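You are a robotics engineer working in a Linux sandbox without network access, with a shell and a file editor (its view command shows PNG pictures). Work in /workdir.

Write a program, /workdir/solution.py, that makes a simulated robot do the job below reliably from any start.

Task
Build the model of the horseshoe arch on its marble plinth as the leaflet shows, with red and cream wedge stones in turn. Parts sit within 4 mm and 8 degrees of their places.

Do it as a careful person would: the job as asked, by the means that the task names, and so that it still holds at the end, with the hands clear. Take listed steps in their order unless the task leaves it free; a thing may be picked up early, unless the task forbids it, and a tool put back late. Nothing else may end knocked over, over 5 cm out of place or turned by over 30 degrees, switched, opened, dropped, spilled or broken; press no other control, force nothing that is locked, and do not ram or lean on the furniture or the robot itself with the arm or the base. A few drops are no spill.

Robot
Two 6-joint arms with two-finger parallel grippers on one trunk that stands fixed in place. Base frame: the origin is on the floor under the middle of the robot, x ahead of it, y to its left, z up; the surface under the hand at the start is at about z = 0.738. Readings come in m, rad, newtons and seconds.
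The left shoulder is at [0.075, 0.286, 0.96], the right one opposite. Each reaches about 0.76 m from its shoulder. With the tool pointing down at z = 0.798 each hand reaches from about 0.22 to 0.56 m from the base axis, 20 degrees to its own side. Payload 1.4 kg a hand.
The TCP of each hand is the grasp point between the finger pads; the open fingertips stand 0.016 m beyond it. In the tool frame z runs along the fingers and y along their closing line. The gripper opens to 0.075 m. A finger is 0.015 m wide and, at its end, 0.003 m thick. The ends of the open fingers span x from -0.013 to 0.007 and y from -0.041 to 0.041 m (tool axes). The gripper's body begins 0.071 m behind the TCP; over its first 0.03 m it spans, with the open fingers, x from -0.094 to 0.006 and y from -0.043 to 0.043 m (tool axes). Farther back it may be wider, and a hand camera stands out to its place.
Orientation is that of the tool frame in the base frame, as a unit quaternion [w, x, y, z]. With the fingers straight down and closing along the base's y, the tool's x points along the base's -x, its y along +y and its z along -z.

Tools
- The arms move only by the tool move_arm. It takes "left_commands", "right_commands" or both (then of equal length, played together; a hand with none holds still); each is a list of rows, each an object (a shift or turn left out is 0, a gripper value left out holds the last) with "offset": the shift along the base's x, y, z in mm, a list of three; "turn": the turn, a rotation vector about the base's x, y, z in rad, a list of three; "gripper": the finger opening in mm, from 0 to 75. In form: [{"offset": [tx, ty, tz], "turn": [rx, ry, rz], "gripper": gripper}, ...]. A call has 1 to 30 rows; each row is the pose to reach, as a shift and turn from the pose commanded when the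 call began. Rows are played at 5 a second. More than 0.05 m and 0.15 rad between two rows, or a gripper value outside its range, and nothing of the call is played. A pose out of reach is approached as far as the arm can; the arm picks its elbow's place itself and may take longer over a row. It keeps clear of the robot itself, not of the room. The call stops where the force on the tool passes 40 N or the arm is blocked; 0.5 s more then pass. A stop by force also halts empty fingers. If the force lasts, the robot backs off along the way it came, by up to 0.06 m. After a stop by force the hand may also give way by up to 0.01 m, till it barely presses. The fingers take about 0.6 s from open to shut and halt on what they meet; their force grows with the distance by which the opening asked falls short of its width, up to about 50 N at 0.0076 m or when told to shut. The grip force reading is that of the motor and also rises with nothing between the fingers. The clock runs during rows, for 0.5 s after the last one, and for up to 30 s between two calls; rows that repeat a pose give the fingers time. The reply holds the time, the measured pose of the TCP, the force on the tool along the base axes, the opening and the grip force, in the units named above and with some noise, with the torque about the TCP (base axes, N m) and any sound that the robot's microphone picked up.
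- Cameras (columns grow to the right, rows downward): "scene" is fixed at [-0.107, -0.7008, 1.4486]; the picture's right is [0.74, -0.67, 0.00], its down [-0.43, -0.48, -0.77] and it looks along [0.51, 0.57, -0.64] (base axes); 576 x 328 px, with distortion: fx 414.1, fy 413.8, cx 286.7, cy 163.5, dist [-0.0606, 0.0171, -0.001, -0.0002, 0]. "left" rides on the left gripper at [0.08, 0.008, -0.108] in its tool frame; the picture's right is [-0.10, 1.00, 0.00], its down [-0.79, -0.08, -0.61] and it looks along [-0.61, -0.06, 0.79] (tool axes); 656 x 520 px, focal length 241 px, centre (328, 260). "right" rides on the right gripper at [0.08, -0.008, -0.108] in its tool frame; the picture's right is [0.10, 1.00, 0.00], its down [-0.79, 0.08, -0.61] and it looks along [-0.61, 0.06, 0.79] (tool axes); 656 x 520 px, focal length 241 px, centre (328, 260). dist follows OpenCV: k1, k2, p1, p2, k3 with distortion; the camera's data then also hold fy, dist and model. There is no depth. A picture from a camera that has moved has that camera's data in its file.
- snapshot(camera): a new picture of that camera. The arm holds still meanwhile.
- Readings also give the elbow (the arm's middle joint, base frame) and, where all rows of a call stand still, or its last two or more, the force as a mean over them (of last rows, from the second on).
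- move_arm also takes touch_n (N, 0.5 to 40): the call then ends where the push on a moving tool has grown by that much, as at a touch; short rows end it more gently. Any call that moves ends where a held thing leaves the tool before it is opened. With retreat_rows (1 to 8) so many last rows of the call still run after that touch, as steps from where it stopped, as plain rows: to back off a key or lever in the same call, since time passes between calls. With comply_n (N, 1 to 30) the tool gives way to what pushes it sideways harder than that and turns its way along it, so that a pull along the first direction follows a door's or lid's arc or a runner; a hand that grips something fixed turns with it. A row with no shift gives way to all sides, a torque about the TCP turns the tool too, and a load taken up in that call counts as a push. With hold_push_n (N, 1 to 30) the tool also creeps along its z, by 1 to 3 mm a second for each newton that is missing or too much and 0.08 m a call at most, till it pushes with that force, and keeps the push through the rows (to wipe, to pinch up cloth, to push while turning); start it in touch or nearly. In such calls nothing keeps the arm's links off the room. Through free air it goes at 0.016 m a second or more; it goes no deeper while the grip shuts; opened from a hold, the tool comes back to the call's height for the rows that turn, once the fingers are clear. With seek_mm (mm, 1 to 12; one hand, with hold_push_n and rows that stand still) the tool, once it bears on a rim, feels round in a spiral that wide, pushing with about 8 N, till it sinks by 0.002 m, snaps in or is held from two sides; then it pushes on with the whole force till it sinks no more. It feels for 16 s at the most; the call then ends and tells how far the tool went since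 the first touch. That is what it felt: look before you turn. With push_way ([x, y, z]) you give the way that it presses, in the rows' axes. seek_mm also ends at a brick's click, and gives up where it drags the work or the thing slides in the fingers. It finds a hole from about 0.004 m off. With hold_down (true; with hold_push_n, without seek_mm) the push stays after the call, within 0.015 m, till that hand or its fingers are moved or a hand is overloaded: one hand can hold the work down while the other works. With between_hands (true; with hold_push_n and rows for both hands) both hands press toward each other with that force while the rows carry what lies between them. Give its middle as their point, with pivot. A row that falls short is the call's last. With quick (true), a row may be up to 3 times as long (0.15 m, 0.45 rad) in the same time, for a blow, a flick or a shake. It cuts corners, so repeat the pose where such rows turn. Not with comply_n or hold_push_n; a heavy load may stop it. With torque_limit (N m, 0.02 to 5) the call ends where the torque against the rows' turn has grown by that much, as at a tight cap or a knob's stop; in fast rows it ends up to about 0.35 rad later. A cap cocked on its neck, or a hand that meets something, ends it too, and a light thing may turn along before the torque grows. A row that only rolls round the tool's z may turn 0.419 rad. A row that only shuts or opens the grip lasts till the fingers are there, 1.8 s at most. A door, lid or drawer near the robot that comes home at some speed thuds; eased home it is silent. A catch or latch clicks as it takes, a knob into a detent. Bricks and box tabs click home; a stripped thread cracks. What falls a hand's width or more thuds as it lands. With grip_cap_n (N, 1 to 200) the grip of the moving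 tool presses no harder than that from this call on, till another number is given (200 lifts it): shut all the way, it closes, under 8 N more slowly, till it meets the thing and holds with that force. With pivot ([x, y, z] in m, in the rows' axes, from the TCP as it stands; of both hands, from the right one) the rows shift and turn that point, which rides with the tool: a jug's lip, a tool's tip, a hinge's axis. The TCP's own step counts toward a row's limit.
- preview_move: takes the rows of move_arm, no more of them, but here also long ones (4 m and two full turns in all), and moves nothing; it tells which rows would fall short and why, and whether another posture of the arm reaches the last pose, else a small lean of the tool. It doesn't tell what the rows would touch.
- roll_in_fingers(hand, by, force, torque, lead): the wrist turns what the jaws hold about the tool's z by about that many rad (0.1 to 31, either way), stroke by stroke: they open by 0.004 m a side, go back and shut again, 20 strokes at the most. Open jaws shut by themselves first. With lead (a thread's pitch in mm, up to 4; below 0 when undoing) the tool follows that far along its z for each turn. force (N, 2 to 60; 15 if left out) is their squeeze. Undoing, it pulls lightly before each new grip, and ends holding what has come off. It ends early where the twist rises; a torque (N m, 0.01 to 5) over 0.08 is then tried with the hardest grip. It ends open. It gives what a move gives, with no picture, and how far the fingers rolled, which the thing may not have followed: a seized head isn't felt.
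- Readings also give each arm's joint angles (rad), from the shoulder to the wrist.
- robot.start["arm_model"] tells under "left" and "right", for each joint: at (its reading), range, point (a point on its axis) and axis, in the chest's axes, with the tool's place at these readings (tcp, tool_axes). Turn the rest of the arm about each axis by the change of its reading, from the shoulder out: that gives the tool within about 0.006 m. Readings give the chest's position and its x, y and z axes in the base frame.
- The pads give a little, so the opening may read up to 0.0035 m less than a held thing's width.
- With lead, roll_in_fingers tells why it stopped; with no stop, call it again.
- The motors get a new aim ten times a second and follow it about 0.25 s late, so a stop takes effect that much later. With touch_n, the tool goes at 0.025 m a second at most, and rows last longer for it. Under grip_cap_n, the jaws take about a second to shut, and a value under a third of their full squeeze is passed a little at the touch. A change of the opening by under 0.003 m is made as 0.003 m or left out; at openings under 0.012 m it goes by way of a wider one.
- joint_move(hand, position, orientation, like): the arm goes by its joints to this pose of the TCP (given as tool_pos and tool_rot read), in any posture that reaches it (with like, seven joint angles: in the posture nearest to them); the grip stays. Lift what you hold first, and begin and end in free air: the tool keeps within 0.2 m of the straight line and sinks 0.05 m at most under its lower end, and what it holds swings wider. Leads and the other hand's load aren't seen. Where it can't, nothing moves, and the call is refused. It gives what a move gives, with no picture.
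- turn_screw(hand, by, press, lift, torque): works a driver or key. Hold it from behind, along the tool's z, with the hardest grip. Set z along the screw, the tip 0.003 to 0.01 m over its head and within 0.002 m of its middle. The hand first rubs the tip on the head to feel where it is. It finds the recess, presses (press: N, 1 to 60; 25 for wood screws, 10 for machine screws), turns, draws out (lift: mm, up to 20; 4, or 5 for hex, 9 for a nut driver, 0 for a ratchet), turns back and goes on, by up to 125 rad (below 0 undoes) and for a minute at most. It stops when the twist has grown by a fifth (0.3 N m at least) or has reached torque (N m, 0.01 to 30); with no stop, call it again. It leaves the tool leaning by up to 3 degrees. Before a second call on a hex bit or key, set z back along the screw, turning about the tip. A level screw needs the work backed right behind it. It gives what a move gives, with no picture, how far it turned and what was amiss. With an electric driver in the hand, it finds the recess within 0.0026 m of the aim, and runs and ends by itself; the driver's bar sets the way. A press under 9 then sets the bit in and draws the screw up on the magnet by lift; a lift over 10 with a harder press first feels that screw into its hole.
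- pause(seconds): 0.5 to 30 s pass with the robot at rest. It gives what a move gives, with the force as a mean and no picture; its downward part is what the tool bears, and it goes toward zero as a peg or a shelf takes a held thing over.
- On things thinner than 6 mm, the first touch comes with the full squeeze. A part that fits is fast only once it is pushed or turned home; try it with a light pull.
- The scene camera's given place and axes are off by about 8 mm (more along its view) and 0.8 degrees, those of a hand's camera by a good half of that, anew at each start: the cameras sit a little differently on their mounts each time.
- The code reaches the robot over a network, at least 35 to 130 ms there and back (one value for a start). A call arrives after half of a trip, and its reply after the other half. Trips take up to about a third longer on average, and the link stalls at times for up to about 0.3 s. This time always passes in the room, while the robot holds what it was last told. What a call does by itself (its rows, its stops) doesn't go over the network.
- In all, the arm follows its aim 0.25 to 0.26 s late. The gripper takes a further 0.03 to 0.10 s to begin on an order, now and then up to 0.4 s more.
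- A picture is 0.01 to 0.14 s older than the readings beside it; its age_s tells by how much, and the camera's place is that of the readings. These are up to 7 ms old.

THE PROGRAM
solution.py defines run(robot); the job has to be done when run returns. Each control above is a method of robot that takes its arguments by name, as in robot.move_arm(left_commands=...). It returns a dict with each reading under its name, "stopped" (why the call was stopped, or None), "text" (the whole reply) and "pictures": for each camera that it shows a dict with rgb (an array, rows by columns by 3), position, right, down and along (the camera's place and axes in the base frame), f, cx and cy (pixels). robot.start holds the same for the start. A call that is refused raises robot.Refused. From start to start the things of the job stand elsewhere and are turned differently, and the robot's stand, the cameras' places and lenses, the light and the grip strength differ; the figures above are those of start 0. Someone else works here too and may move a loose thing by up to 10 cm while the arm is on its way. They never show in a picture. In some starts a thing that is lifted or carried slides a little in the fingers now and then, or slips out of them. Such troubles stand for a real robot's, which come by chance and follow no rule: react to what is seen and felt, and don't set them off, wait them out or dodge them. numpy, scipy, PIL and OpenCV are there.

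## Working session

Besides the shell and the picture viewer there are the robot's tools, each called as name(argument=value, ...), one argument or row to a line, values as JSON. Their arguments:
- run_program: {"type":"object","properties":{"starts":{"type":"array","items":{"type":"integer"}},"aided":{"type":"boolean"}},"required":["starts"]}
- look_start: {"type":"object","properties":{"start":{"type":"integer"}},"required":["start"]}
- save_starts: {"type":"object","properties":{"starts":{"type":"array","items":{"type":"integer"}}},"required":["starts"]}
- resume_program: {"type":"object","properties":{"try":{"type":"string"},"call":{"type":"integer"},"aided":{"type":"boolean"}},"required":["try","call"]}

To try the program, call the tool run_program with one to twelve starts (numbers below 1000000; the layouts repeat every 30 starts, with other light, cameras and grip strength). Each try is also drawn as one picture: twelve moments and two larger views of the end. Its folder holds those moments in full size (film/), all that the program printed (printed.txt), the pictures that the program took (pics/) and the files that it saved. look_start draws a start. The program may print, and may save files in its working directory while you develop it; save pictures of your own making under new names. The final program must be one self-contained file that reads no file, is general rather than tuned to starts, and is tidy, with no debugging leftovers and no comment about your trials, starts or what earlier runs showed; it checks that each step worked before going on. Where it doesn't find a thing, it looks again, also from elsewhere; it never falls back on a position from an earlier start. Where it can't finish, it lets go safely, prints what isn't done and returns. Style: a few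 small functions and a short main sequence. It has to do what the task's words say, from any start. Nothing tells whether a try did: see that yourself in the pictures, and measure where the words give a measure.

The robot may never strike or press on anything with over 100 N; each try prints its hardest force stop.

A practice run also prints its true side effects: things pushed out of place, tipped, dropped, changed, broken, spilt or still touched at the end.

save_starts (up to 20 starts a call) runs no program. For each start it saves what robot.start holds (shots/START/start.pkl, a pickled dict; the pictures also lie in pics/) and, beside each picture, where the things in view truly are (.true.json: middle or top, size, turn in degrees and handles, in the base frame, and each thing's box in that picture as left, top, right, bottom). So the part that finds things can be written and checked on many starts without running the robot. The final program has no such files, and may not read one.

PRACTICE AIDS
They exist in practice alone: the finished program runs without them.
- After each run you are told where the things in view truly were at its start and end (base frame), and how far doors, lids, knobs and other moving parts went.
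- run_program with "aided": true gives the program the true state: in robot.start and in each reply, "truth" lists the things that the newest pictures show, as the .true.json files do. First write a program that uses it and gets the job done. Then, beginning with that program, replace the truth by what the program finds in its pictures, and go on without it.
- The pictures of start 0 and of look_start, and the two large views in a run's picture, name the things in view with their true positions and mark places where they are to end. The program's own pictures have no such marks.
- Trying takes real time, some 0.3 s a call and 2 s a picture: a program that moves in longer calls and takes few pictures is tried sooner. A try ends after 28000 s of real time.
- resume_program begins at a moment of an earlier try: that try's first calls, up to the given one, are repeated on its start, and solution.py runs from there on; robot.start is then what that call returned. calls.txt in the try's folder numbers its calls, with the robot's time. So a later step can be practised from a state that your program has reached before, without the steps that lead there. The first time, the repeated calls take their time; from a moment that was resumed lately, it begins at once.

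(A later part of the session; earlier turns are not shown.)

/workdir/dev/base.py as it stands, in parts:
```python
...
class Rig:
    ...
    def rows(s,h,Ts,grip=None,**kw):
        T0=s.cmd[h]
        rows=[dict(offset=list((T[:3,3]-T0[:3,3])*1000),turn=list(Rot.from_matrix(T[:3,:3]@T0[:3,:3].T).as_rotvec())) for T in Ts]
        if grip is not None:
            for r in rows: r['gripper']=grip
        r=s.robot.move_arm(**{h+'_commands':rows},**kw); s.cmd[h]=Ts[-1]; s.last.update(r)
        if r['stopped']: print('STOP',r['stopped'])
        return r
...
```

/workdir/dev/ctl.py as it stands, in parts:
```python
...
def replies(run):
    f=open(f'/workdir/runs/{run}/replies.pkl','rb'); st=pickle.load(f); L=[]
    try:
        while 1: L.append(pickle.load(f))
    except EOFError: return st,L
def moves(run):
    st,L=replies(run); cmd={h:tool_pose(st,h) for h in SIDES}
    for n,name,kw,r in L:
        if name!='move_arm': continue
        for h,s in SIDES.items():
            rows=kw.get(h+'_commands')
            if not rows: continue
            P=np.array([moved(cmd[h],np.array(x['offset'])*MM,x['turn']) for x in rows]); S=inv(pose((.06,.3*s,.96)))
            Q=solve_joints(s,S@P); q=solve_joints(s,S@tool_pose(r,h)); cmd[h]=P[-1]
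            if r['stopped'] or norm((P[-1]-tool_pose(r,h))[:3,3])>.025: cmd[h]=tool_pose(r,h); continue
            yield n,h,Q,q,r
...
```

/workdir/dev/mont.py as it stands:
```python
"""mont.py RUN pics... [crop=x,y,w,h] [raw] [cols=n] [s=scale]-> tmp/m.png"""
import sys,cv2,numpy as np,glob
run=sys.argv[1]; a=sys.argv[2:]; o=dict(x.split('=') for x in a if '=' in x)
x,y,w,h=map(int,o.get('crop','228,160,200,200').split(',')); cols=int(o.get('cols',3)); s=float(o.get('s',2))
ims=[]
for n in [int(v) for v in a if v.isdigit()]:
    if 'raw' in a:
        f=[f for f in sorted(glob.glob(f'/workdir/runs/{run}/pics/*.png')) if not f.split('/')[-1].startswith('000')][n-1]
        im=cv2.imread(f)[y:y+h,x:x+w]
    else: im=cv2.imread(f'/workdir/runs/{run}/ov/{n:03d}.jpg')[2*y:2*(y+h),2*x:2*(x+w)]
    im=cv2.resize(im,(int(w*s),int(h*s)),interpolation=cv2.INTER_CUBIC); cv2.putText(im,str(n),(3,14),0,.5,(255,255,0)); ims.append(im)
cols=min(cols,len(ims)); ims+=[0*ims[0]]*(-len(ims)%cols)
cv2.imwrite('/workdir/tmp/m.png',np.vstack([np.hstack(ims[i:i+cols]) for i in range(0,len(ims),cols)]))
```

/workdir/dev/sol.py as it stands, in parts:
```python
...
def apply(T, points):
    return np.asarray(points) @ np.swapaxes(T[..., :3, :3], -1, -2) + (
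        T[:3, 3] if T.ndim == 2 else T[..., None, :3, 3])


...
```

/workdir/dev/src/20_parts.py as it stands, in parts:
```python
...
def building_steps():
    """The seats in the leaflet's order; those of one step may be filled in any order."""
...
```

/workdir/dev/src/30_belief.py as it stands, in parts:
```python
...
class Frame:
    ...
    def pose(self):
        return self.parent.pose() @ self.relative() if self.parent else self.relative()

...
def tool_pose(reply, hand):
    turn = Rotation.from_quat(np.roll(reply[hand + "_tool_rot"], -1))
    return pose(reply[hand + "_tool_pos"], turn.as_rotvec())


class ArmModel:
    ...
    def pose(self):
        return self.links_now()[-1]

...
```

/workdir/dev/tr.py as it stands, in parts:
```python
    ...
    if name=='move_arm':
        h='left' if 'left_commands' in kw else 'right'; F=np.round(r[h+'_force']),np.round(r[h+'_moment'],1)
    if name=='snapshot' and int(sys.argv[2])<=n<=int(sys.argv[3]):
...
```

```bash
cd /workdir/runs; cat > ../dev/lg.sh <<'E'
#!/bin/bash
# lg.sh RUN from to [width] [grep -v pattern]
awk -v a=$2 -v b=$3 '$1>=a && $1<=b {$2="";$3="";print}' /workdir/runs/$1/log.txt | grep -vE "${5:-== advance|-> True|plan_transfer|END seat}" | sed -E 's/ +/ /g; s/\[ /[/g; s/\. / /g; s/\.\]/]/g' | cut -c1-${4:-140}
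E
chmod +x ../dev/lg.sh; ../dev/lg.sh 018_start62 28 76; echo; ../dev/lg.sh 018_start63 128 142; echo;  ../dev/lg.sh 018_start69 122 157 110
```

```text
29 find_plinth
29 pic13 l off [2 2 -0.2] [-0 3 3] w30.2 n18 mar 0.75/0.9 spr 0.78/1.0 red 0.89/0.5
32 pic14 l off [1.3 -1 -0.8] [-2 -0 -5] w30.2 n18 mar 0.68/0.7 spr 0.80/1.0 red 0.75/1.0
34 pic15 l off [-0.2 0.2 -0.3] [2 2 1] w30.2 n18 mar 0.68/0.7 spr 0.80/1.0 red 0.77/1.0
41 find_plinth
41 pic16 l off [-2.2 0.4 -4.6] [1 13 -2] w30.4 n18 mar 0.79/0.9 cre 0.76/0.5 spr 0.76/1.0
41 pull_rod -0.072 [-11 -33 0]
43 pic17 l off [0.3 -4 6.3] [3 -5 -3] w30.4 n18 mar 0.81/0.2 cap 0.76/1.0
46 pic18 l off [-0.3 -0.5 -1.1] [-1 2 -3] w30.4 n18 mar 0.68/0.3 spr 0.74/0.9
50 !! SETBACK the arm fell short
50 PRINT Setback: the arm fell short
50 draw_plinth_near
50 set_aside cream[364 87]
50 -> [[St(cream [364 87 751]) St(cream [379 298 751])] [13]]
50 pick St(cream [364 87 751]) 13 left tilt 2 grip [0 0 4] w30 cost 1.5 q [39 42 99 38 90 -41]
52 find_plinth
52 pic19 l off [1.7 2.5 7.9] [-5 -9 7] w43.9 n18 mar 0.46/0.5 cre 0.75/1.0 red 0.80/0.5
55 find_plinth
55 pic20 l off [-1.1 0.5 4.5] [-6 3 2] w43.9 n18 mar 0.43/0.3 cre 0.77/1.0 red 0.86/0.5
57 find_plinth
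57 pic21 l off [-0.4 1.3 4 ] [-2 -1 0] w43.9 n18 mar 0.41/0.3 cre 0.75/1.0 red 0.86/0.5
60 pic22 l off [-1.4 3.2 -1.8] [3 9 -3] w29.6 n18 mar 0.55/0.5 cre 0.74/0.7 red 0.81/0.2 load [0.1 0.1 -0.1 6.2 1 1.5]
60 -> [[St(cream [363 89 785]) St(cream [379 298 751])] [600]]
60 place St(cream [379 298 751]) 600 left tilt 2 grip [-3.7 0.1 5.9] w30 cost 3.0 q [6 32 117 30 91 -53]
62 pic23 l off [-0.3 -1.3 2.8] [-4 -7 3] w29.6 n18 mar 0.35/0.2 cre 0.82/0.7 cre 0.76/1.0 load [0.1 0.1 -0.1 5.3 0.7 2.7]
66 pic24 l off [-1.3 0.1 1 ] [-5 3 1] w41.6 n18 mar 0.41/0.2 cre 0.87/1.0 cre 0.76/1.0
66 pull_rod -0.072 [-11 -33 0]
68 pic25 l off [0.6 -0.5 6 ] [0 -13 -0] w29.6 n18 mar 0.58/0.2 cap 0.74/1.0
71 pic26 l off [-0.1 -0.5 1.8] [3 -4 -2] w29.6 n18 mar 0.65/0.3 spr 0.75/0.8
75 !! SETBACK the arm fell short
75 PRINT Setback: the arm fell short
75 draw_plinth_near
75 pull_rod -0.072 [-11 -33 0]

129 pic43 l off [-0.4 0.4 1.1] [4 -5 -3] w37.2 n18 mar 0.64/0.4 foo 0.74/0.8 red 0.78/1.0 load [-0.6 0 -1.6 1.4 -19.7 -1.2]
133 pic44 l off [0.3 -0.5 -3.8] [0 6 0] w49.3 n18 mar 0.76/0.8 foo 0.82/0.9 red 0.78/1.0
133 -> [[St(foot [624 -245 738]) St(foot [404 -2 738]) St(foot [490 58 760])] [302 62]]
133 pick St(foot [624 -245 738]) 302 right tilt 12 grip [0 0 9.8] w38 cost 3.0 q [13 74 43 59 102 -106]
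136 pic45 r off [0.8 -2.6 -1.4] [-1 -1 -2] w52.6 n18 foo 0.63/1.0 cap 0.57/0.5
139 pic46 r off [-0 -0.3 -1.5] [-3 2 6] w52.6 n18 foo 0.66/1.0
142 pic47 r off [-3.2 -1.8 -10.7] [-8 15 3] w37.5 n18 foo 0.67/0.9 cap 0.58/0.3 load [-0.1 0 -1.1 -2.4 -13.3 -1.8]
142 -> [[] []]
142 set_aside foot[620 -246]
142 -> [[] []]
142 -> False
142 set_aside foot[620 -246]
142 -> [[] []]
142 -> False
142 PRINT Not in place: column foot, column shaft, column shaft, column capital, column capital, springer block, springer block, tympanum pa

123 pic50 r off [3.1 -2.6 3.9] [-3 -14 -15] w55.3 n18 mar 0.60/0.3 cap 0.84/1.0 cre 0.71/0.8
126 pic51 r off [-0.1 0 1 ] [-3 -4 -0] w55.3 n18 mar 0.73/0.2 cap 0.71/1.0 cre 0.55/0.6
129 pic52 r off [-1.2 -0.7 0 ] [-2 -2 -0] w40.9 n18 mar 0.57/0.1 cap 0.74/0.9 cre 0.71/0.3 load [-0.1 0.1 0.2 
129 -> [[St(capital [342 -241 777]) St(capital [455 -37 846])] [241]]
129 place St(capital [455 -37 846]) 241 right tilt 18 grip [0.2 -0.1 16.1] w41 cost 3.1 q [32 39 78 45 87 -5]
130 !! SETBACK stopped in row 6 (right hand): the held thing left the tool; the commanded pose is now the meas
130 PRINT Setback: stopped in row 6 (right hand): the held thing left the tool; the commanded pose is now the 
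130 -> [[St(capital [418 -172 867]) St(capital [455 -37 846])] [241]]
130 place St(capital [455 -37 846]) 241 right tilt 18 grip [0.1 -0.2 16.1] w29 cost 3.2 q [34 40 75 50 100 39]
132 pic53 r off [2.4 0.8 -0.9] [1 3 -3] w0.0 n18 mar 0.65/0.7 cap 0.14/0.4 sha 0.63/0.9 load [-0.2 0.1 0.2 -5.
132 forget capital[457 -36]
132 !! SETBACK the column capital slipped out of the fingers
132 PRINT Setback: the column capital slipped out of the fingers
132 look_at [457 -36 753]
132 look_at [284 -415 753]
134 pic54 r off [1.8 0.6 2.5] [-1 -7 3] w0.0 n18 mar 0.58/0.2 spr 0.82/1.0 cap 0.67/1.0
134 look_at [460 -220 750]
136 pic55 r off [-2.4 -2.4 1.9] [-1 -3 -15] w0.0 n18 mar 0.68/0.8 cap 0.67/1.0 spr 0.82/1.0
136 -> [[St(capital [471 287 738]) St(capital [461 107 846])] [2]]
136 pick St(capital [471 287 738]) 2 left tilt 12 grip [0 0 15] w41 cost 1.5 q [14 49 90 43 101 -75]
139 pic56 l off [0.5 0.2 2.4] [-4 -2 9] w55.2 n18 mar 0.49/0.1 cap 0.88/1.0 red 0.80/1.0
142 pic57 l off [1.1 -0.1 -0.6] [-1 5 -6] w55.2 n18 cap 0.83/1.0 red 0.82/1.0
145 pic58 l off [-0.7 0.5 -6.6] [0 14 1] w41.0 n18 mar 0.18/0.0 cap 0.70/0.9 red 0.79/1.0 load [-0.1 0.1 -1.1 
145 -> [[St(capital [470 287 773]) St(capital [461 107 846])] [120]]
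145 place St(capital [461 107 846]) 120 left tilt 11 grip [0.2 -0.1 13.3] w41 cost 3.2 q [36 38 83 56 100 -100
147 pic59 l off [0.2 1.7 -3.3] [9 13 6] w41.0 n18 mar 0.60/0.3 cap 0.75/0.9 sha 0.52/0.8 load [0.1 0.1 -1.2 -4
149 pic60 l off [-0.3 -0 -0.6] [3 4 1] w41.0 n18 mar 0.56/0.3 cap 0.76/0.9 sha 0.60/0.8 load [0.1 0.1 -1.3 -5.
149 advance_to left [0 0 45] [0 0 1000] 0.0035
151 pic61 l off [0.1 0.6 0.7] [6 -2 -2] w41.0 n18 mar 0.56/0.3 cap 0.75/0.9 sha 0.50/0.7 load [0.2 0.1 -1.4 -6
151 advance_to left [0 0 1] [0 0 1000] 0.004
153 pic62 l off [0.2 0.7 1 ] [5 -4 -3] w41.0 n18 mar 0.51/0.4 cap 0.64/0.9 sha 0.37/0.3 load [0.2 0.1 -1.4 -7.
157 pic63 l off [0.7 1.2 -1.7] [4 2 0] w53.0 n18 mar 0.64/0.5 cap 0.77/1.0 sha 0.27/0.2
157 -> [[] []]
157 make_room capital[460 -220]
157 blockers [left right] capital[460 -220]
157 -> []
157 -> False
157 PRINT Not in place: column capital, springer block, springer block, tympanum panel, red wedge stone, red w
```

View /workdir/runs/018_start62/film.png

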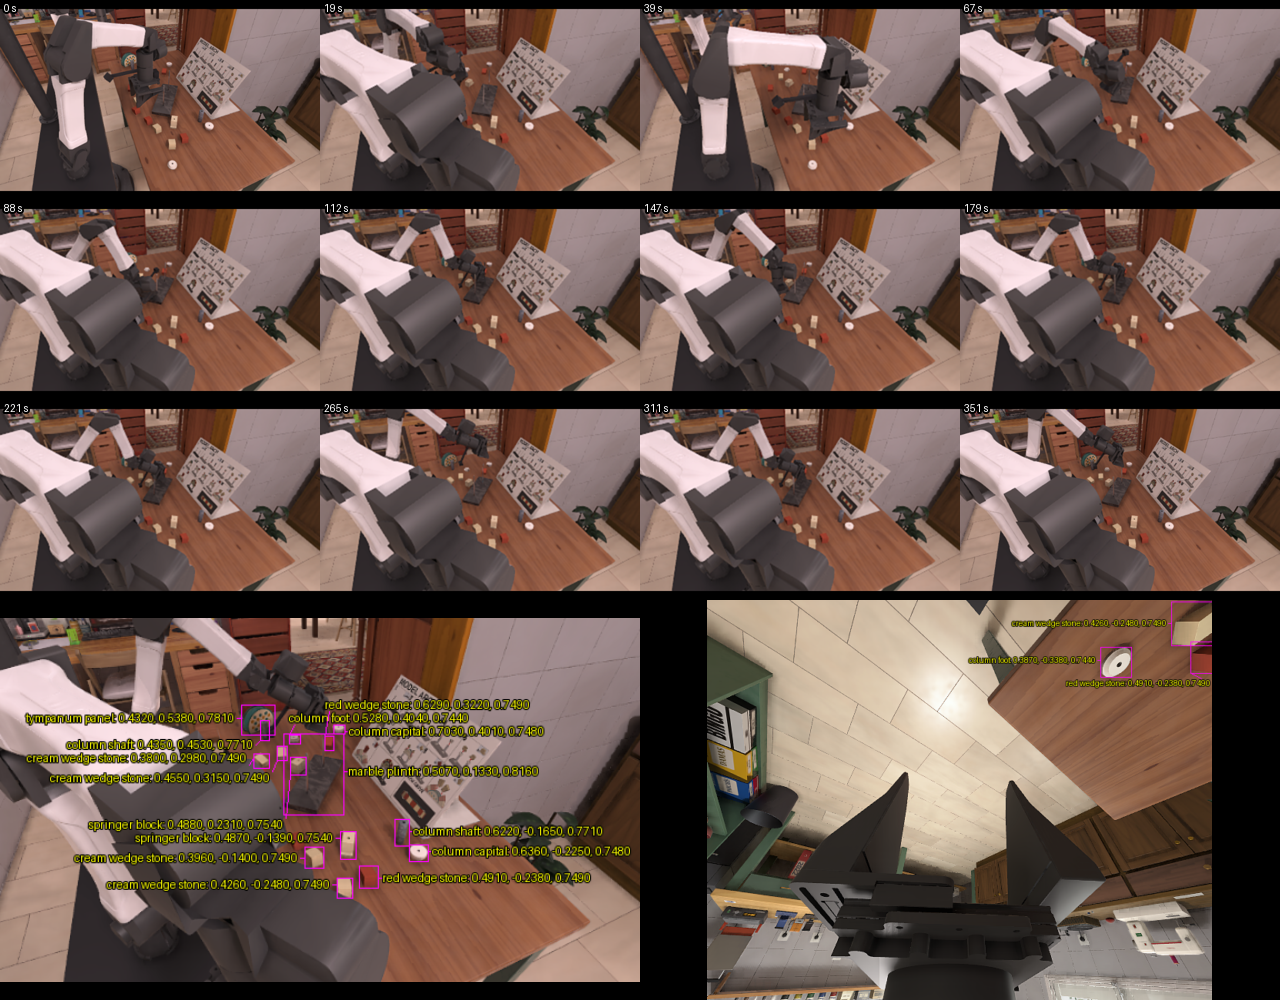

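```bash
cd /workdir/dev; export OMP_NUM_THREADS=1; cat ctl.py; cat > rp.py <<'E'
"""rp.py RUN from to: per call: rows, commanded shift, reached shift, force, width"""
from ctl import *
import sys
run,a,b=sys.argv[1],int(sys.argv[2]),int(sys.argv[3])
st,L=replies(run); last=st
np.set_printoptions(precision=0,suppress=True,linewidth=200)
for n,name,kw,r in L:
    if name!='move_arm': continue
    h='left' if 'left_commands' in kw else 'right'; rows=kw[h+'_commands']
    if a<=n<=b:
        I=lambda v:np.rint(v).astype(int)
        print(n,h[0],len(rows),'cmd',I(rows[-1]['offset']),'got',I((np.array(r[h+'_tool_pos'])-last[h+'_tool_pos'])*1e3),'at',I(np.array(r[h+'_tool_pos'])*1e3),'F',I(r[h+'_force']),'w%.1f'%(r[h+'_width']*1e3),(r['stopped'] or '')[:200],[l for l in r['text'].split('\n') if 'sound' in l or 'hear' in l] or '')
    last=r
E
python rp.py 018_start62 33 50; python rp.py 018_start69 130 131; grep -n "pull_rod" ../runs/018_start{63,64,70}/log.txt | awk '{print $1,$2,$5,$6,$7,$8,$9,$10}' | cut -c9-; python rp.py 018_start70 66 71
```

```text
import sys,pickle; sys.path.insert(0,'/workdir/dev')
from sol import *
np.set_printoptions(precision=1,suppress=True,linewidth=200)
def replies(run):
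    f=open(f'/workdir/runs/{run}/replies.pkl','rb'); st=pickle.load(f); L=[]
    try:
        while 1: L.append(pickle.load(f))
    except EOFError: return st,L
def moves(run):
    st,L=replies(run); cmd={h:tool_pose(st,h) for h in SIDES}
    for n,name,kw,r in L:
        if name!='move_arm': continue
        for h,s in SIDES.items():
            rows=kw.get(h+'_commands')
            if not rows: continue
            P=np.array([moved(cmd[h],np.array(x['offset'])*MM,x['turn']) for x in rows]); S=inv(pose((.06,.3*s,.96)))
            Q=solve_joints(s,S@P); q=solve_joints(s,S@tool_pose(r,h)); cmd[h]=P[-1]
            if r['stopped'] or norm((P[-1]-tool_pose(r,h))[:3,3])>.025: cmd[h]=tool_pose(r,h); continue
            yield n,h,Q,q,r
if __name__=='__main__':
  for run in sys.argv[1:]:
    D={h:[] for h in SIDES}
    for n,h,Q,q,r in moves(run):
        if len(Q)>15 and 18e-3<abs(Q[-15,1]-Q[-14,1])<30e-3 and abs(Q[-1,1]-Q[-2,1])<2e-3 and (Q[-15,1]-Q[-14,1])*(Q[-14,1]-Q[-13,1])<0:
            D[h].append(np.r_[(q-Q[-1])*1e3,(sag(SIDES[h],q)[1]-.002)/GIVE[1]])
    for h in D:
        d=np.array(D[h])
        for lo,hi in ((0,7),(7,9),(9,20)):
            e=d[(d[:,6]>lo)&(d[:,6]<=hi),:6]
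            if len(e)>2: print(run,h[0],lo,len(e),'mean',e.mean(0),'sd',e.std(0))
33 l 14 cmd [-1  1  1] got [-2  1  0] at [501  75 786] F [ 2 -2  0] w30.2  
35 l 3 cmd [0 0 0] got [0 0 0] at [501  76 785] F [ 0 -1  0] w5.7  
36 l 13 cmd [-28  22   0] got [-22  11   0] at [479  87 785] F [ 5 -5  0] w5.9  
37 l 7 cmd [-5 10  0] got [-6  5  0] at [472  92 785] F [ 3 -5 -1] w5.9  
38 l 10 cmd [  4 -16   0] got [-1 -1  0] at [471  91 785] F [0 0 1] w5.5  
39 l 1 cmd [0 0 0] got [1 0 0] at [472  90 786] F [-1  2  1] w30.4  
40 l 20 cmd [  0   3 146] got [  0   5 142] at [472  95 927] F [-1  1 -3] w30.4  
42 l 26 cmd [ 97 102  -6] got [ 99 100   4] at [571 195 932] F [ 0 -1  0] w30.4  
44 l 30 cmd [   0    2 -148] got [  -1    2 -158] at [570 197 774] F [-5  1  3] w30.4  
45 l 8 cmd [ 0 -3 -2] got [ 0 -2  0] at [570 196 774] F [ 1  0 -1] w30.4  
47 l 3 cmd [0 0 0] got [-1  0 -1] at [569 196 774] F [ 0 -1 -1] w5.7  
48 l 13 cmd [-12 -33   1] got [-5 -4  0] at [564 192 774] F [3 6 0] w5.9  
49 l 1 cmd [0 0 0] got [ -4 -11  -1] at [561 180 773] F [ 2  1 -2] w30.0  
50 l 20 cmd [  0   2 153] got [ -2 -17 151] at [558 164 925] F [ 1  0 -1] w29.8  
130 r 12 cmd [114 205 141] got [78 70 90] at [ 415 -180  893] F [2 2 0] w29.2 stopped in row 6 (right hand): the held thing left the tool; the commanded pose is now the measured one ['heard: thud']
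131 r 13 cmd [ 39 139  52] got [ 40 139  50] at [455 -40 943] F [-3 -4 -2] w0.0  
018_start63/log.txt:27: 23 pull_rod -0.072 [-35. -2. 0.] 
018_start63/log.txt:33: 38 pull_rod -0.072 [-19. 2. 0.] 
018_start63/log.txt:39: 52 pull_rod 0.072 [-14. 1. 0.] 
018_start63/log.txt:45: 66 pull_rod 0.072 [-6. 6. 0.] 
018_start63/log.txt:51: 80 pull_rod 0.072 [-6. 5. 0.] 
018_start63/log.txt:57: 94 pull_rod 0.072 [-6. 5. 0.] 
018_start64/log.txt:44: 41 pull_rod -0.072 [-35. 0. 0.] 
018_start64/log.txt:52: 53 pull_rod -0.072 [-35. 0. 0.] 
018_start64/log.txt:58: 66 pull_rod 0.072 [-27. -8. 0.] 
018_start70/log.txt:54: 53 pull_rod -0.072 [-35. 0. 0.] 
018_start70/log.txt:60: 67 pull_rod -0.072 [-24. -9. 0.] 
018_start70/log.txt:67: 71 pull_rod -0.072 [-32. -9. 0.] 
018_start70/log.txt:77: 85 pull_rod 0.072 [-17. -14. 0.] 
66 l 19 cmd [  0   1 138] got [ -1  -2 129] at [505 123 941] F [0 0 0] w29.9  
68 l 15 cmd [ 18 -14  -9] got [ 36 -24  -2] at [541  99 939] F [-10   6  -5] w29.9  
70 l 30 cmd [  -4    9 -142] got [-22  18 -99] at [520 117 839] F [-1 -4 14] w29.4  
71 l 14 cmd [ 7 -7 98] got [ 8 -6 55] at [528 112 894] F [-2  1 -1] w29.9  
```

```bash
cd /workdir/dev; ./lg.sh 018_start60 440 484 330 "== advance|-> True|plan_transfer|END seat|look_at|find_plinth"
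```

```text
441 pic178 r off [-1.7 -3.2 0.2] [-2 3 -3] w29.6 n18 cre 0.85/0.8 red 0.70/0.7 load [-0.2 0.1 0.6 -4.4 8.5 10.9]
443 pic179 r off [0.5 -0.5 -3 ] [-6 2 -2] w29.6 n18 cre 0.80/0.5 red 0.92/1.0 load [-0.1 0.1 0.6 -3.7 7.6 10.9]
445 pic180 r off [-0.5 -0.5 -3.5] [-8 9 -1] w29.6 n18 cre 0.82/0.4 red 0.89/1.0 load [-0.1 0.1 0.5 -4.4 6.8 10.3]
445 advance_to right [0 0 3] [1 81 997] 0.002
447 pic181 r off [-0.9 0.1 -1.6] [-4 1 3] w29.6 n18 tym 0.81/0.2 red 0.68/0.6 load [-0.1 0.1 0.5 -4.4 6.8 10.3]
451 pic182 r off [2.3 -0.5 3.7] [4 -11 -1] w41.6 n18 cre 0.94/1.0 red 0.95/0.3
451 inspect [right]
453 pic183 r off [0.5 1.2 2.7] [3 4 2] w41.6 n18 mar 0.76/0.2 cre 0.59/0.8 red 0.86/0.6
453 arch s8[0.6,-2.,,0.6]1m111 s9[1.4,-0.3,0.1]2m81 s10[-1.2,-0.1,0.7]2m72 s11[0.3,-0.,-0.4]1m82 s12[0.9,-2.3,-0.4]0m87 s13[0.6,-0.9,-0.7]1m73 s14[0.9,-2.,-0.7]1m90 s16[1.,-1.6,-1.5]2m80
453 -> [[St(cream [392 75 751]) St(cream [481 -56 975])] [408]]
453 pick St(cream [392 75 751]) 408 left tilt 8 grip [-5 0 11] w30 cost 3.2 q [24 37 109 33 80 115]
456 pic184 l off [1.4 -0.1 3.8] [-3 -3 0] w44.4 n18 mar 0.47/0.3 cre 0.96/1.0 sha 0.43/0.5
459 pic185 l off [-1 -1 2.4] [-8 1 -4] w44.4 n18 mar 0.44/0.2 cre 0.85/1.0 foo 0.78/0.8
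461 pic186 l off [0.4 -0.3 1.6] [-4 -3 -1] w44.4 n18 mar 0.46/0.2 cre 0.84/1.0 foo 0.79/0.8
464 pic187 l off [-2 1 -3.6] [2 6 -2] w29.6 n18 mar 0.49/0.3 cre 0.94/0.8 sha 0.47/0.5 load [0.1 -0.1 0.6 2.1 7.9 -0.2]
464 -> [[St(cream [390 76 785]) St(cream [481 -56 975])] [600]]
464 place St(cream [481 -56 975]) 600 left tilt 52 grip [-7.1 0.1 11.1] w30 cost 4.3 q [29 43 50 57 43 -46]
467 pic188 l off [0.9 1.4 -3.6] [8 6 5] w29.6 n18 cre 0.73/0.8 cre 0.66/0.6 load [-0.8 -0.2 1.2 6.2 -57.7 1.7]
469 pic189 l off [0.5 1.8 -1.8] [4 -2 5] w29.6 n18 mar 0.33/0.0 cre 0.60/0.4 cre 0.75/0.6 load [-0.7 -0.2 1.1 5.4 -58.9 2.4]
471 pic190 l off [-0 1.1 -2.5] [11 7 5] w29.6 n18 mar 0.21/0.0 cre 0.76/0.6 red 0.55/1.0 load [-0.7 -0.2 1.1 5.4 -58.9 2.4]
471 advance_to left [-0 -0 3] [-1 -81 997] 0.002
473 pic191 l off [-0 0.7 0 ] [3 2 2] w29.6 n18 mar 0.40/0.0 cre 0.79/0.6 red 0.56/1.0 load [-0.8 -0.2 1.1 5.4 -58.9 2.4]
477 pic192 l off [-8.5 7 -20.5] [24 45 2] w41.6 n18 cre 0.72/0.4 cre 0.70/0.6
477 inspect [left]
479 pic193 l off [1 0.2 -1.6] [5 6 -4] w41.6 n18 mar 0.89/0.2 cre 0.52/0.7 red 0.93/0.5
479 arch s8[0.7,-2.1,0.8]1m119 s9[1.9,-0.4,0.2]2m91 s10[-1.2,-0.1,0.6]2m82 s11[0.7,-0.2,-0.2]1m90 s12[0.7,-1.9,-0.4]1m82 s13[0.8,-1.2,-0.4]1m94 s14[0.6,-2.2,-0.3]0m85 s15[1.,-1.5,-0.6]1m87 s16[-0.,-3.6,1.8]1m75
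479 -> [[St(cream [478 -5 977]) St(cream [482 -5 975])] [649]]
479 pick St(cream [478 -5 977]) 649 right tilt 45 grip [0 -0 4] w30 cost 2.1 q [25 34 64 58 49 -50]
482 pic194 r off [0.5 -0.9 0.4] [-4 2 -4] w44.6 n18 cre 0.28/0.7 cre 0.83/0.6 LOW cream[478 -5]
482 forget cream[478 -5]
482 !! SETBACK the cream wedge stone does not show where it was
482 PRINT Setback: the cream wedge stone does not show where it was
484 pic195 r off [0.4 -0.4 1.2] [-1 7 2] w44.6 n17 mar 0.79/0.5 red 0.71/0.3 cre 0.76/0.6 LOW shaft[483 42]
```

```bash
cd /workdir/dev; export OMP_NUM_THREADS=1; cat tr.py; python tr.py 018_start60 445 484 0.96 | cut -c1-170; python mont.py 018_start60 188 191 192 193 194 195 crop=178,60,300,300 s=1.4
```

```text
"""tr.py RUN from to [minz]: truth in the plinth's frame, forces"""
from ctl import *
st,L=replies(sys.argv[1]); P=None; minz=float(sys.argv[4]) if len(sys.argv)>4 else 225; F=None
for n,name,kw,r in L:
    T=r.get('truth') or []
    T=T['things'] if isinstance(T,dict) else T
    for t in T:
        if t['name'].startswith('marble'): P=pose(np.array(t['centre'])-.08*Z,np.radians(t['yaw']-180*(t['yaw']>0))*Z)
    if name=='move_arm':
        h='left' if 'left_commands' in kw else 'right'; F=np.round(r[h+'_force']),np.round(r[h+'_moment'],1)
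    if name=='snapshot' and int(sys.argv[2])<=n<=int(sys.argv[3]):
        print(n,*F,*[f"{t['name'].replace('column ','')[:3]}{(apply(inv(P),t['centre'])*1e3).round()}t{t['tilt']}y{t['yaw']:.0f}" for t in sorted(T,key=lambda t:t['centre'][1]) if apply(inv(P),t['centre'])[2]*1e3>minz])
445 [-1. -1. -1.] [ 0. -0.  0.] sha[72.  1. 73.]t0y-140 foo[72.  1. 30.]t0y165 cap[ 72.   1. 120.]t0y-99 spr[ 68.  -1. 150.]t0y-90 cre[ 65.   0. 204.]t60y-92 red[ 48.  -1
447 [-1.  1. -0.] [ 0. -0.  0.] sha[72.  1. 73.]t0y-140 foo[72.  1. 30.]t0y165 cap[ 72.   1. 120.]t0y-99 spr[ 68.  -1. 150.]t0y-90 cre[ 65.   0. 204.]t60y-92 red[ 48.  -1
451 [2. 0. 2.] [ 0. -0.  0.] sha[72.  1. 73.]t0y-140 foo[72.  1. 30.]t0y165 cap[ 72.   1. 120.]t0y-99 spr[ 68.  -1. 150.]t0y-90 cre[ 65.   0. 204.]t60y-92 red[ 48.  -1. 2
453 [3. 8. 3.] [-0.   0.1 -0. ] sha[72.  1. 73.]t0y-140 foo[72.  1. 30.]t0y165 cap[ 72.   1. 120.]t0y-99 spr[ 68.  -1. 150.]t0y-90 cre[ 65.   0. 204.]t60y-92 red[ 48.  -1
456 [ 3. -1. -2.] [-0.   0.  -0.1] sha[72.  1. 73.]t0y-140 foo[72.  1. 30.]t0y165 cap[ 72.   1. 120.]t0y-99 spr[ 68.  -1. 150.]t0y-90 cre[ 65.   0. 204.]t60y-92 red[ 48. 
459 [-0.  0. -1.] [-0. -0.  0.] sha[72.  1. 73.]t0y-140 foo[72.  1. 30.]t0y165 cap[ 72.   1. 120.]t0y-99 spr[ 68.  -1. 150.]t0y-90 cre[ 65.   0. 204.]t60y-92 red[ 48.  -1
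461 [-2. -0.  0.] [-0. -0.  0.] sha[72.  1. 73.]t0y-140 foo[72.  1. 30.]t0y165 cap[ 72.   1. 120.]t0y-99 spr[ 68.  -1. 150.]t0y-90 cre[ 65.   0. 204.]t60y-92 red[ 48.  -1
464 [ 0. -0. -1.] [-0. -0. -0.] sha[72.  1. 73.]t0y-140 foo[72.  1. 30.]t0y165 cap[ 72.   1. 120.]t0y-99 spr[ 68.  -1. 150.]t0y-90 cre[ 65.   0. 204.]t60y-92 red[ 48.  -1
467 [ 5. -3.  1.] [0.1 0.1 0. ] sha[72.  1. 73.]t0y-140 foo[72.  1. 30.]t0y165 cap[ 72.   1. 120.]t0y-99 spr[ 68.  -1. 150.]t0y-90 cre[ 65.   0. 204.]t60y-92 red[ 48.  -1
469 [-0.  0. -1.] [ 0. -0.  0.] sha[72.  1. 73.]t0y-140 foo[72.  1. 30.]t0y165 cap[ 72.   1. 120.]t0y-99 spr[ 68.  -1. 150.]t0y-90 cre[ 65.   0. 204.]t60y-92 red[ 48.  -1
471 [ 4. -3.  1.] [-0.  0. -0.] sha[72.  1. 73.]t0y-140 foo[72.  1. 30.]t0y165 cap[ 72.   1. 120.]t0y-99 spr[ 68.  -1. 150.]t0y-90 cre[ 65.  -1. 204.]t60y-92 red[ 48.  -1
473 [ 0.  0. -0.] [0. 0. 0.] sha[72.  1. 73.]t0y-140 foo[72.  1. 30.]t0y165 cap[ 72.   1. 120.]t0y-99 spr[ 68.  -1. 150.]t0y-90 cre[ 65.  -1. 204.]t60y-92 red[ 48.  -1. 2
477 [-1.  1. -1.] [-0.  -0.1 -0. ] sha[72.  1. 73.]t0y-140 foo[72.  1. 30.]t0y165 cap[ 72.   1. 120.]t0y-99 spr[ 68.  -1. 150.]t0y-90 cre[ 65.  -1. 204.]t60y-92 red[ 48. 
479 [ 1. -4.  1.] [0. 0. 0.] sha[72.  1. 73.]t0y-140 foo[72.  1. 30.]t0y165 cap[ 72.   1. 120.]t0y-99 spr[ 68.  -1. 150.]t0y-90 cre[ 65.  -1. 204.]t60y-92 red[ 48.  -1. 2
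482 [7. 1. 3.] [-0.   0.1 -0. ] sha[72.  1. 73.]t0y-140 foo[72.  1. 30.]t0y165 cap[ 72.   1. 120.]t0y-99 spr[ 68.  -1. 150.]t0y-90 cre[ 65.  -1. 204.]t60y-92 red[ 48.  -1
484 [4. 4. 2.] [-0.   0.1  0. ] sha[72.  1. 73.]t0y-140 foo[72.  1. 30.]t0y165 cap[ 72.   1. 120.]t0y-99 spr[ 68.  -1. 150.]t0y-90 cre[ 65.  -1. 204.]t60y-92 red[ 48.  -1
```

View /workdir/tmp/m.png

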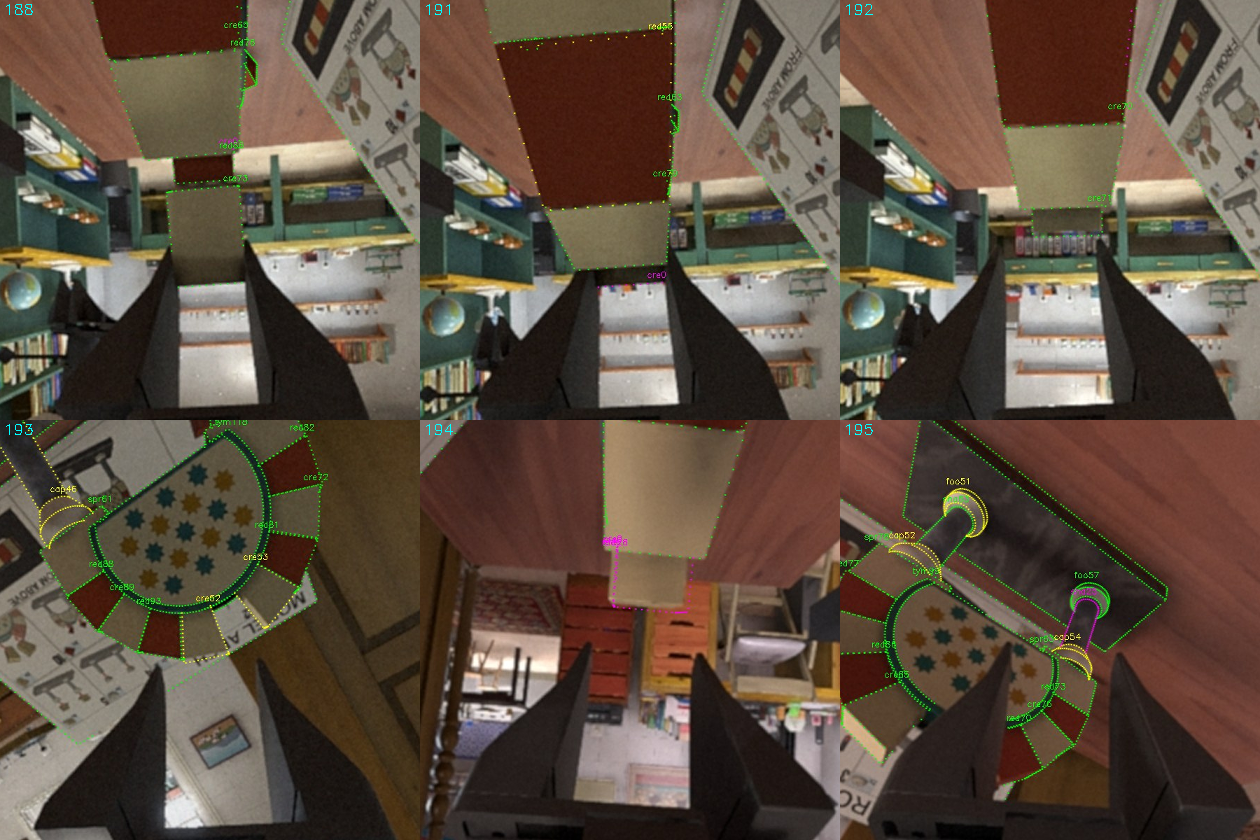

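```bash
cd /workdir/dev; export OMP_NUM_THREADS=1; cat > ts.py <<'E'
"""ts.py RUN [from to]: true offsets of parts from their seats, printed when they change"""
from ctl import *
SE=[s for st in building_steps() for s in st]
MID=[apply(s.local,s.kind.shape.middle) for s in SE]
MID[8]=np.array([0,0,.1843])
def offsets(T,P):
    out={}
    for t in T:
        c=apply(inv(P),t['centre'])
        for i,s in enumerate(SE):
            if t['name']==s.kind.name and norm(c-MID[i])<.015: out[i]=(c-MID[i])*1e3,t['tilt']-abs(np.degrees(np.arccos(s.local[2,2]))),(t['yaw']-np.degrees(np.arctan2(P[1,0],P[0,0]))+90)%180-90
    return out
def track(run):
    st,L=replies(run); P=None
    for n,name,kw,r in [(0,'snapshot',0,st)]+L:
        T=r.get('truth') or []; T=T['things'] if isinstance(T,dict) else T
        for t in T:
            if t['name'].startswith('marble'): P=pose(np.array(t['centre'])-.08*Z,np.radians(t['yaw']-180*(t['yaw']>0))*Z)
        if name=='snapshot' and P is not None: yield n,offsets(T,P),T,P
if __name__=='__main__':
    a,b=map(int,sys.argv[2:4]) if len(sys.argv)>2 else (0,9999); last={}
    for n,O,T,P in track(sys.argv[1]):
        ch=[i for i in O if i>=6 and (i not in last or norm(O[i][0]-last[i][0])>1.6 or abs(O[i][2]-last[i][2])>1.5)]
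        for i in ch: last[i]=O[i]
        if ch and a<=n<=b: print(f'@{n}',*[f"s{i}({O[i][0][0]:.0f},{O[i][0][1]:.0f},{O[i][0][2]:.0f})t{O[i][1]:.0f}y{O[i][2]:.0f}".replace('-0','0').replace('t0','').replace('y0','') for i in sorted(ch)],end=' ')
    print()
E
python ts.py 018_start60; for s in 61 64 67; do echo $s; python ts.py 018_start$s 0 470; done; ./lg.sh 018_start67 262 310 170 "== advance|-> True|plan_transfer|END seat|look_at|find_plinth"
```

```text
@178 s7(0,0,0) @219 s6(0,-1,0) @238 s7(1,-1,0)y-3 @240 s7(1,-1,0)y-5 @242 s6(0,-1,0)y2 s7(0,-1,0)y-2 s8(-2,-1,10)t1 @244 s8(-2,-2,13)t1 @246 s8(-1,-1,8)t1 @248 s7(0,-1,0)y-6 @252 s6(0,-1,0)y5 s8(-1,-2,14)t1 @254 s8(-1,-2,12)t1 @256 s8(-1,-2,9)t1 @264 s6(1,-1,0)y3 s7(0,-1,0)t1y-4 s8(0,-2,1) @310 s10(-10,-3,3)y3 @312 s10(-10,-2,5)y2 @314 s10(0,-2,1)y2 @320 s10(-9,-2,3)t-3y5 @324 s10(0,-3,2)t-3y4 @328 s10(0,-2,2)t-3y2 @330 s10(-10,-2,3)t-2y3 @332 s10(-9,-4,2)t-2y5 @334 s10(0,-2,1)t-2y2 @338 s10(0,-3,1)y-2 @373 s11(10,0,8) @375 s11(11,0,6)y-1 @377 s11(2,0,1)t1 @383 s11(0,0,-1) @397 s14(-2,-3,6)y2 @399 s14(-2,-2,8)y1 @401 s14(1,-3,0)y1 @422 s13(4,-1,9) @424 s13(0,-1,1) @443 s16(0,-1,9) @447 s16(0,-3,2)y1 @451 s16(0,-3,0)y1 @469 s15(-2,0,10)t4y2 @471 s15(-1,-1,9)t4y1 @473 s15(-2,-1,3)t4y1 @477 s15(1,-2,0) 
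61
@226 s7(1,0,0) @266 s6(1,0,0)y-1 @293 s7(1,1,0)t2y4 s8(4,-1,13)t15 @297 s6(1,-1,0)y1 s7(0,1,0)y-1 @303 s7(0,0,0)y-4 @305 s8(-1,0,14)t1y1 @309 s8(0,0,12)t1y1 @311 s7(0,0,0)y-7 @325 s6(1,-1,0)y9 @327 s6(1,-2,0)y17 s7(0,0,0)y1 s8(-1,1,5)y1 @333 s7(0,-1,0)y-6 @337 s8(0,-1,15)y1 @339 s7(0,0,0)y1 s8(-1,0,4)y1 @357 s7(0,-1,0)y-6 @363 s7(0,0,0)y-2 s8(-1,-1,6) @379 s7(0,0,0) s8(-1,0,4)t1 @383 s7(0,0,0)y-5 @389 s7(0,0,0) @407 s7(0,-1,0)y-7 @413 s7(0,0,0)y-2 s8(-1,0,7)t1y1 @423 s7(0,0,0)y1 s8(-1,1,5)t1y1 @429 s7(0,-1,0)y-7 @435 s7(-1,0,0)y1 @444 s7(-1,0,0)y-4 
64
@249 s6(0,-1,0) @304 s7(-1,1,2) @308 s7(0,0,0) @326 s8(-1,0,13)t2 @330 s8(-1,-1,11)t1 @332 s7(0,0,0)y-2 @336 s8(-1,0,14)t1y1 @338 s8(-1,-1,12)t1y1 @354 s8(0,-1,14)t1y1 @360 s7(0,-1,0)y-4 @364 s6(1,-2,0)y8 @366 s6(2,-2,0)y18 s7(-1,0,0)y1 s8(-2,-1,5)t1y1 @372 s7(0,-1,0)y-4 @407 s7(0,0,0) @432 s6(0,0,0)y1 @456 s7(0,0,0)y-2 @458 s8(-1,0,14)t1y1 @460 s8(-1,-1,9)t1y1 @464 s7(0,-1,0)y-4 @468 s8(0,-1,14)y1 
67
@193 s7(-1,0,0) @231 s6(-1,-1,0) @249 s7(-1,0,0)y-2 @253 s8(-2,-1,14)t2 @255 s8(-2,-1,12)t2 @265 s8(-2,-1,10)t2 @269 s6(-1,-1,0)y2 @273 s8(-1,-1,14)t2 @275 s8(-1,-1,12)t2 @277 s8(-1,-1,10)t2 @281 s7(0,-1,0)y-4 @283 s8(-2,-2,12)t2 @301 s7(0,0,0)t2y-2 @317 s8(1,-1,2)t3 @327 s8(0,-2,13)t4 @331 s8(1,-2,3)t3 @341 s8(0,-1,14)t4 @343 s8(1,-2,3)t3 @349 s6(0,-2,0)y6 s7(0,-1,0)y-6 @355 s6(0,-1,0)y4 s7(-1,-1,0)y-4 @413 s6(0,0,1) @440 s7(-1,-1,1)y-1 @462 s8(-1,-1,15)t1y1 @464 s8(0,-1,1)t1y1 
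263 pic106 l off [-0.6 1.5 -8.1] [15 7 1] w37.0 n18 mar 0.69/0.1 tym 0.81/0.9 spr 0.62/0.3 load [-0.4 0.1 -0.2 -4.9 17.2 -1.7]
265 pic107 l off [-0.1 1.5 -9.4] [15 6 1] w37.0 n18 mar 0.71/0.1 tym 0.80/0.9 spr 0.60/0.3 load [-0.4 0.1 -0.2 -4.7 17.2 -1.7]
267 pic108 l off [-0.3 1.1 -8.2] [15 5 3] w37.0 n18 mar 0.74/0.1 tym 0.79/0.9 spr 0.63/0.2 load [-0.4 0.1 -0.2 -4.9 17 -1.7]
267 -> False
269 pic109 l off [0 1.7 -4.2] [11 4 0] w37.0 n18 mar 0.78/0.1 tym 0.87/0.9 spr 0.75/0.3 load [-0.4 0.1 -0.2 -4.7 16.6 -2 ]
271 pic110 l off [-0.4 1.5 -8 ] [14 7 2] w37.0 n18 mar 0.62/0.1 tym 0.83/0.9 spr 0.59/0.3 load [-0.4 0.1 -0.2 -5.1 16.5 -2 ]
271 advance_to left [1 -0 21] [0 0 1000] 0.0035
273 pic111 l off [-0.6 1.1 -6.4] [14 8 3] w37.0 n18 mar 0.67/0.1 tym 0.81/0.9 spr 0.66/0.3 load [-0.4 0.1 -0.2 -4.8 16.8 -2.2]
275 pic112 l off [-0.6 1 -7.7] [12 6 2] w37.0 n18 mar 0.73/0.1 tym 0.79/0.9 spr 0.66/0.3 load [-0.4 0.1 -0.2 -4.8 16.9 -2 ]
277 pic113 l off [-0.6 0.9 -8.1] [12 6 2] w37.0 n18 mar 0.69/0.1 tym 0.78/0.9 spr 0.71/0.3 load [-0.4 0.1 -0.2 -4.7 17.6 -2.3]
277 -> False
279 pic114 l off [0 0.2 -7.9] [13 7 1] w37.0 n18 mar 0.46/0.1 tym 0.88/0.9 spr 0.69/0.3 load [-0.4 0.1 -0.2 -4.7 18.2 -2.3]
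281 pic115 l off [0 1.3 -8.1] [15 6 1] w37.0 n18 mar 0.43/0.1 tym 0.87/0.9 spr 0.49/0.3 load [-0.4 0.1 -0.2 -4.6 18.2 -2.3]
281 advance_to left [-1 0 21] [0 0 1000] 0.0035
283 pic116 l off [0.3 1.3 -8.6] [14 4 3] w37.0 n18 mar 0.71/0.1 tym 0.81/0.9 spr 0.55/0.3 load [-0.4 0.1 -0.2 -4.6 18 -2.1]
285 pic117 l off [0.3 1 -7 ] [13 4 4] w37.0 n18 mar 0.67/0.1 tym 0.82/0.9 spr 0.71/0.3 load [-0.4 0.1 -0.2 -4.6 18 -1.9]
287 pic118 l off [0.4 1.1 -6.2] [14 4 3] w37.0 n18 mar 0.67/0.1 tym 0.82/0.9 spr 0.75/0.3 load [-0.4 0.1 -0.2 -4.7 18 -1.8]
287 -> False
289 pic119 l off [-0.6 1.2 -5.9] [12 6 4] w37.0 n18 mar 0.74/0.1 tym 0.82/0.9 spr 0.69/0.3 load [-0.5 0.1 -0.2 -4.7 17.9 -1.7]
291 pic120 l off [-0.6 1.9 -4.7] [9 4 2] w37.0 n18 mar 0.79/0.1 tym 0.84/0.9 spr 0.77/0.3 load [-0.5 0.1 -0.2 -4.8 18.3 -2.1]
291 advance_to left [2 -0 21] [0 0 1000] 0.0035
293 pic121 l off [-0.8 0.5 6 ] [-3 -7 2] w37.0 n18 mar 0.76/0.1 tym 0.82/0.9 spr 0.54/0.3 load [-0.8 0.1 -0.2 -4.2 15.2 -2.9]
295 pic122 l off [-0.7 0.6 6.8] [0 -8 3] w37.0 n18 mar 0.72/0.1 tym 0.83/0.9 spr 0.50/0.3 load [-0.9 0.1 -0.3 -3.8 14.5 -3.1]
295 -> False
297 pic123 l off [0.2 1 -4.8] [8 5 2] w37.0 n18 mar 0.37/0.1 tym 0.82/0.9 spr 0.64/0.3 load [-0.9 0.1 -0.3 -3.5 13.9 -3.2]
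299 pic124 l off [0.3 2.6 -5.2] [9 1 3] w37.0 n18 mar 0.46/0.1 tym 0.82/0.9 spr 0.81/0.3 load [-0.9 0.1 -0.4 -3.5 14.1 -3.1]
299 advance_to left [-2 0 21] [0 0 1000] 0.0035
301 pic125 l off [0.1 -0.9 4.8] [-8 -17 -1] w37.0 n18 mar 0.73/0.1 tym 0.85/0.9 spr 0.24/0.3 load [-1.2 0.1 -0.4 -3.1 9.5 -3.6]
303 pic126 l off [0.3 -0.4 6 ] [-6 -12 -5] w37.0 n18 mar 0.72/0.1 tym 0.82/0.9 spr 0.23/0.3 load [-1.3 0.1 -0.4 -2.5 9.9 -3.6]
305 pic127 l off [0.5 -0.5 6.7] [-10 -13 -1] w37.0 n18 mar 0.74/0.1 tym 0.81/0.9 spr 0.23/0.3 load [-1.4 0.1 -0.4 -2.4 9.3 -3.6]
305 -> False
307 !! SETBACK the tympanum panel did not go in
307 PRINT Setback: the tympanum panel did not go in
307 -> [[St(tympanum [476 28 917]) St(tympanum [475 27 878])] [120]]
307 place St(tympanum [475 27 878]) 120 left tilt 30 grip [1.8 0.1 60.4] w37 cost 5.4 q [20 41 68 65 62 105]
309 pic128 l off [1.3 0.4 -5.4] [2 6 -2] w37.0 n18 mar 0.51/0.1 tym 0.84/0.9 spr 0.86/0.3 load [-1.5 0.1 -0.5 -2.3 10.9 -3.8]
```

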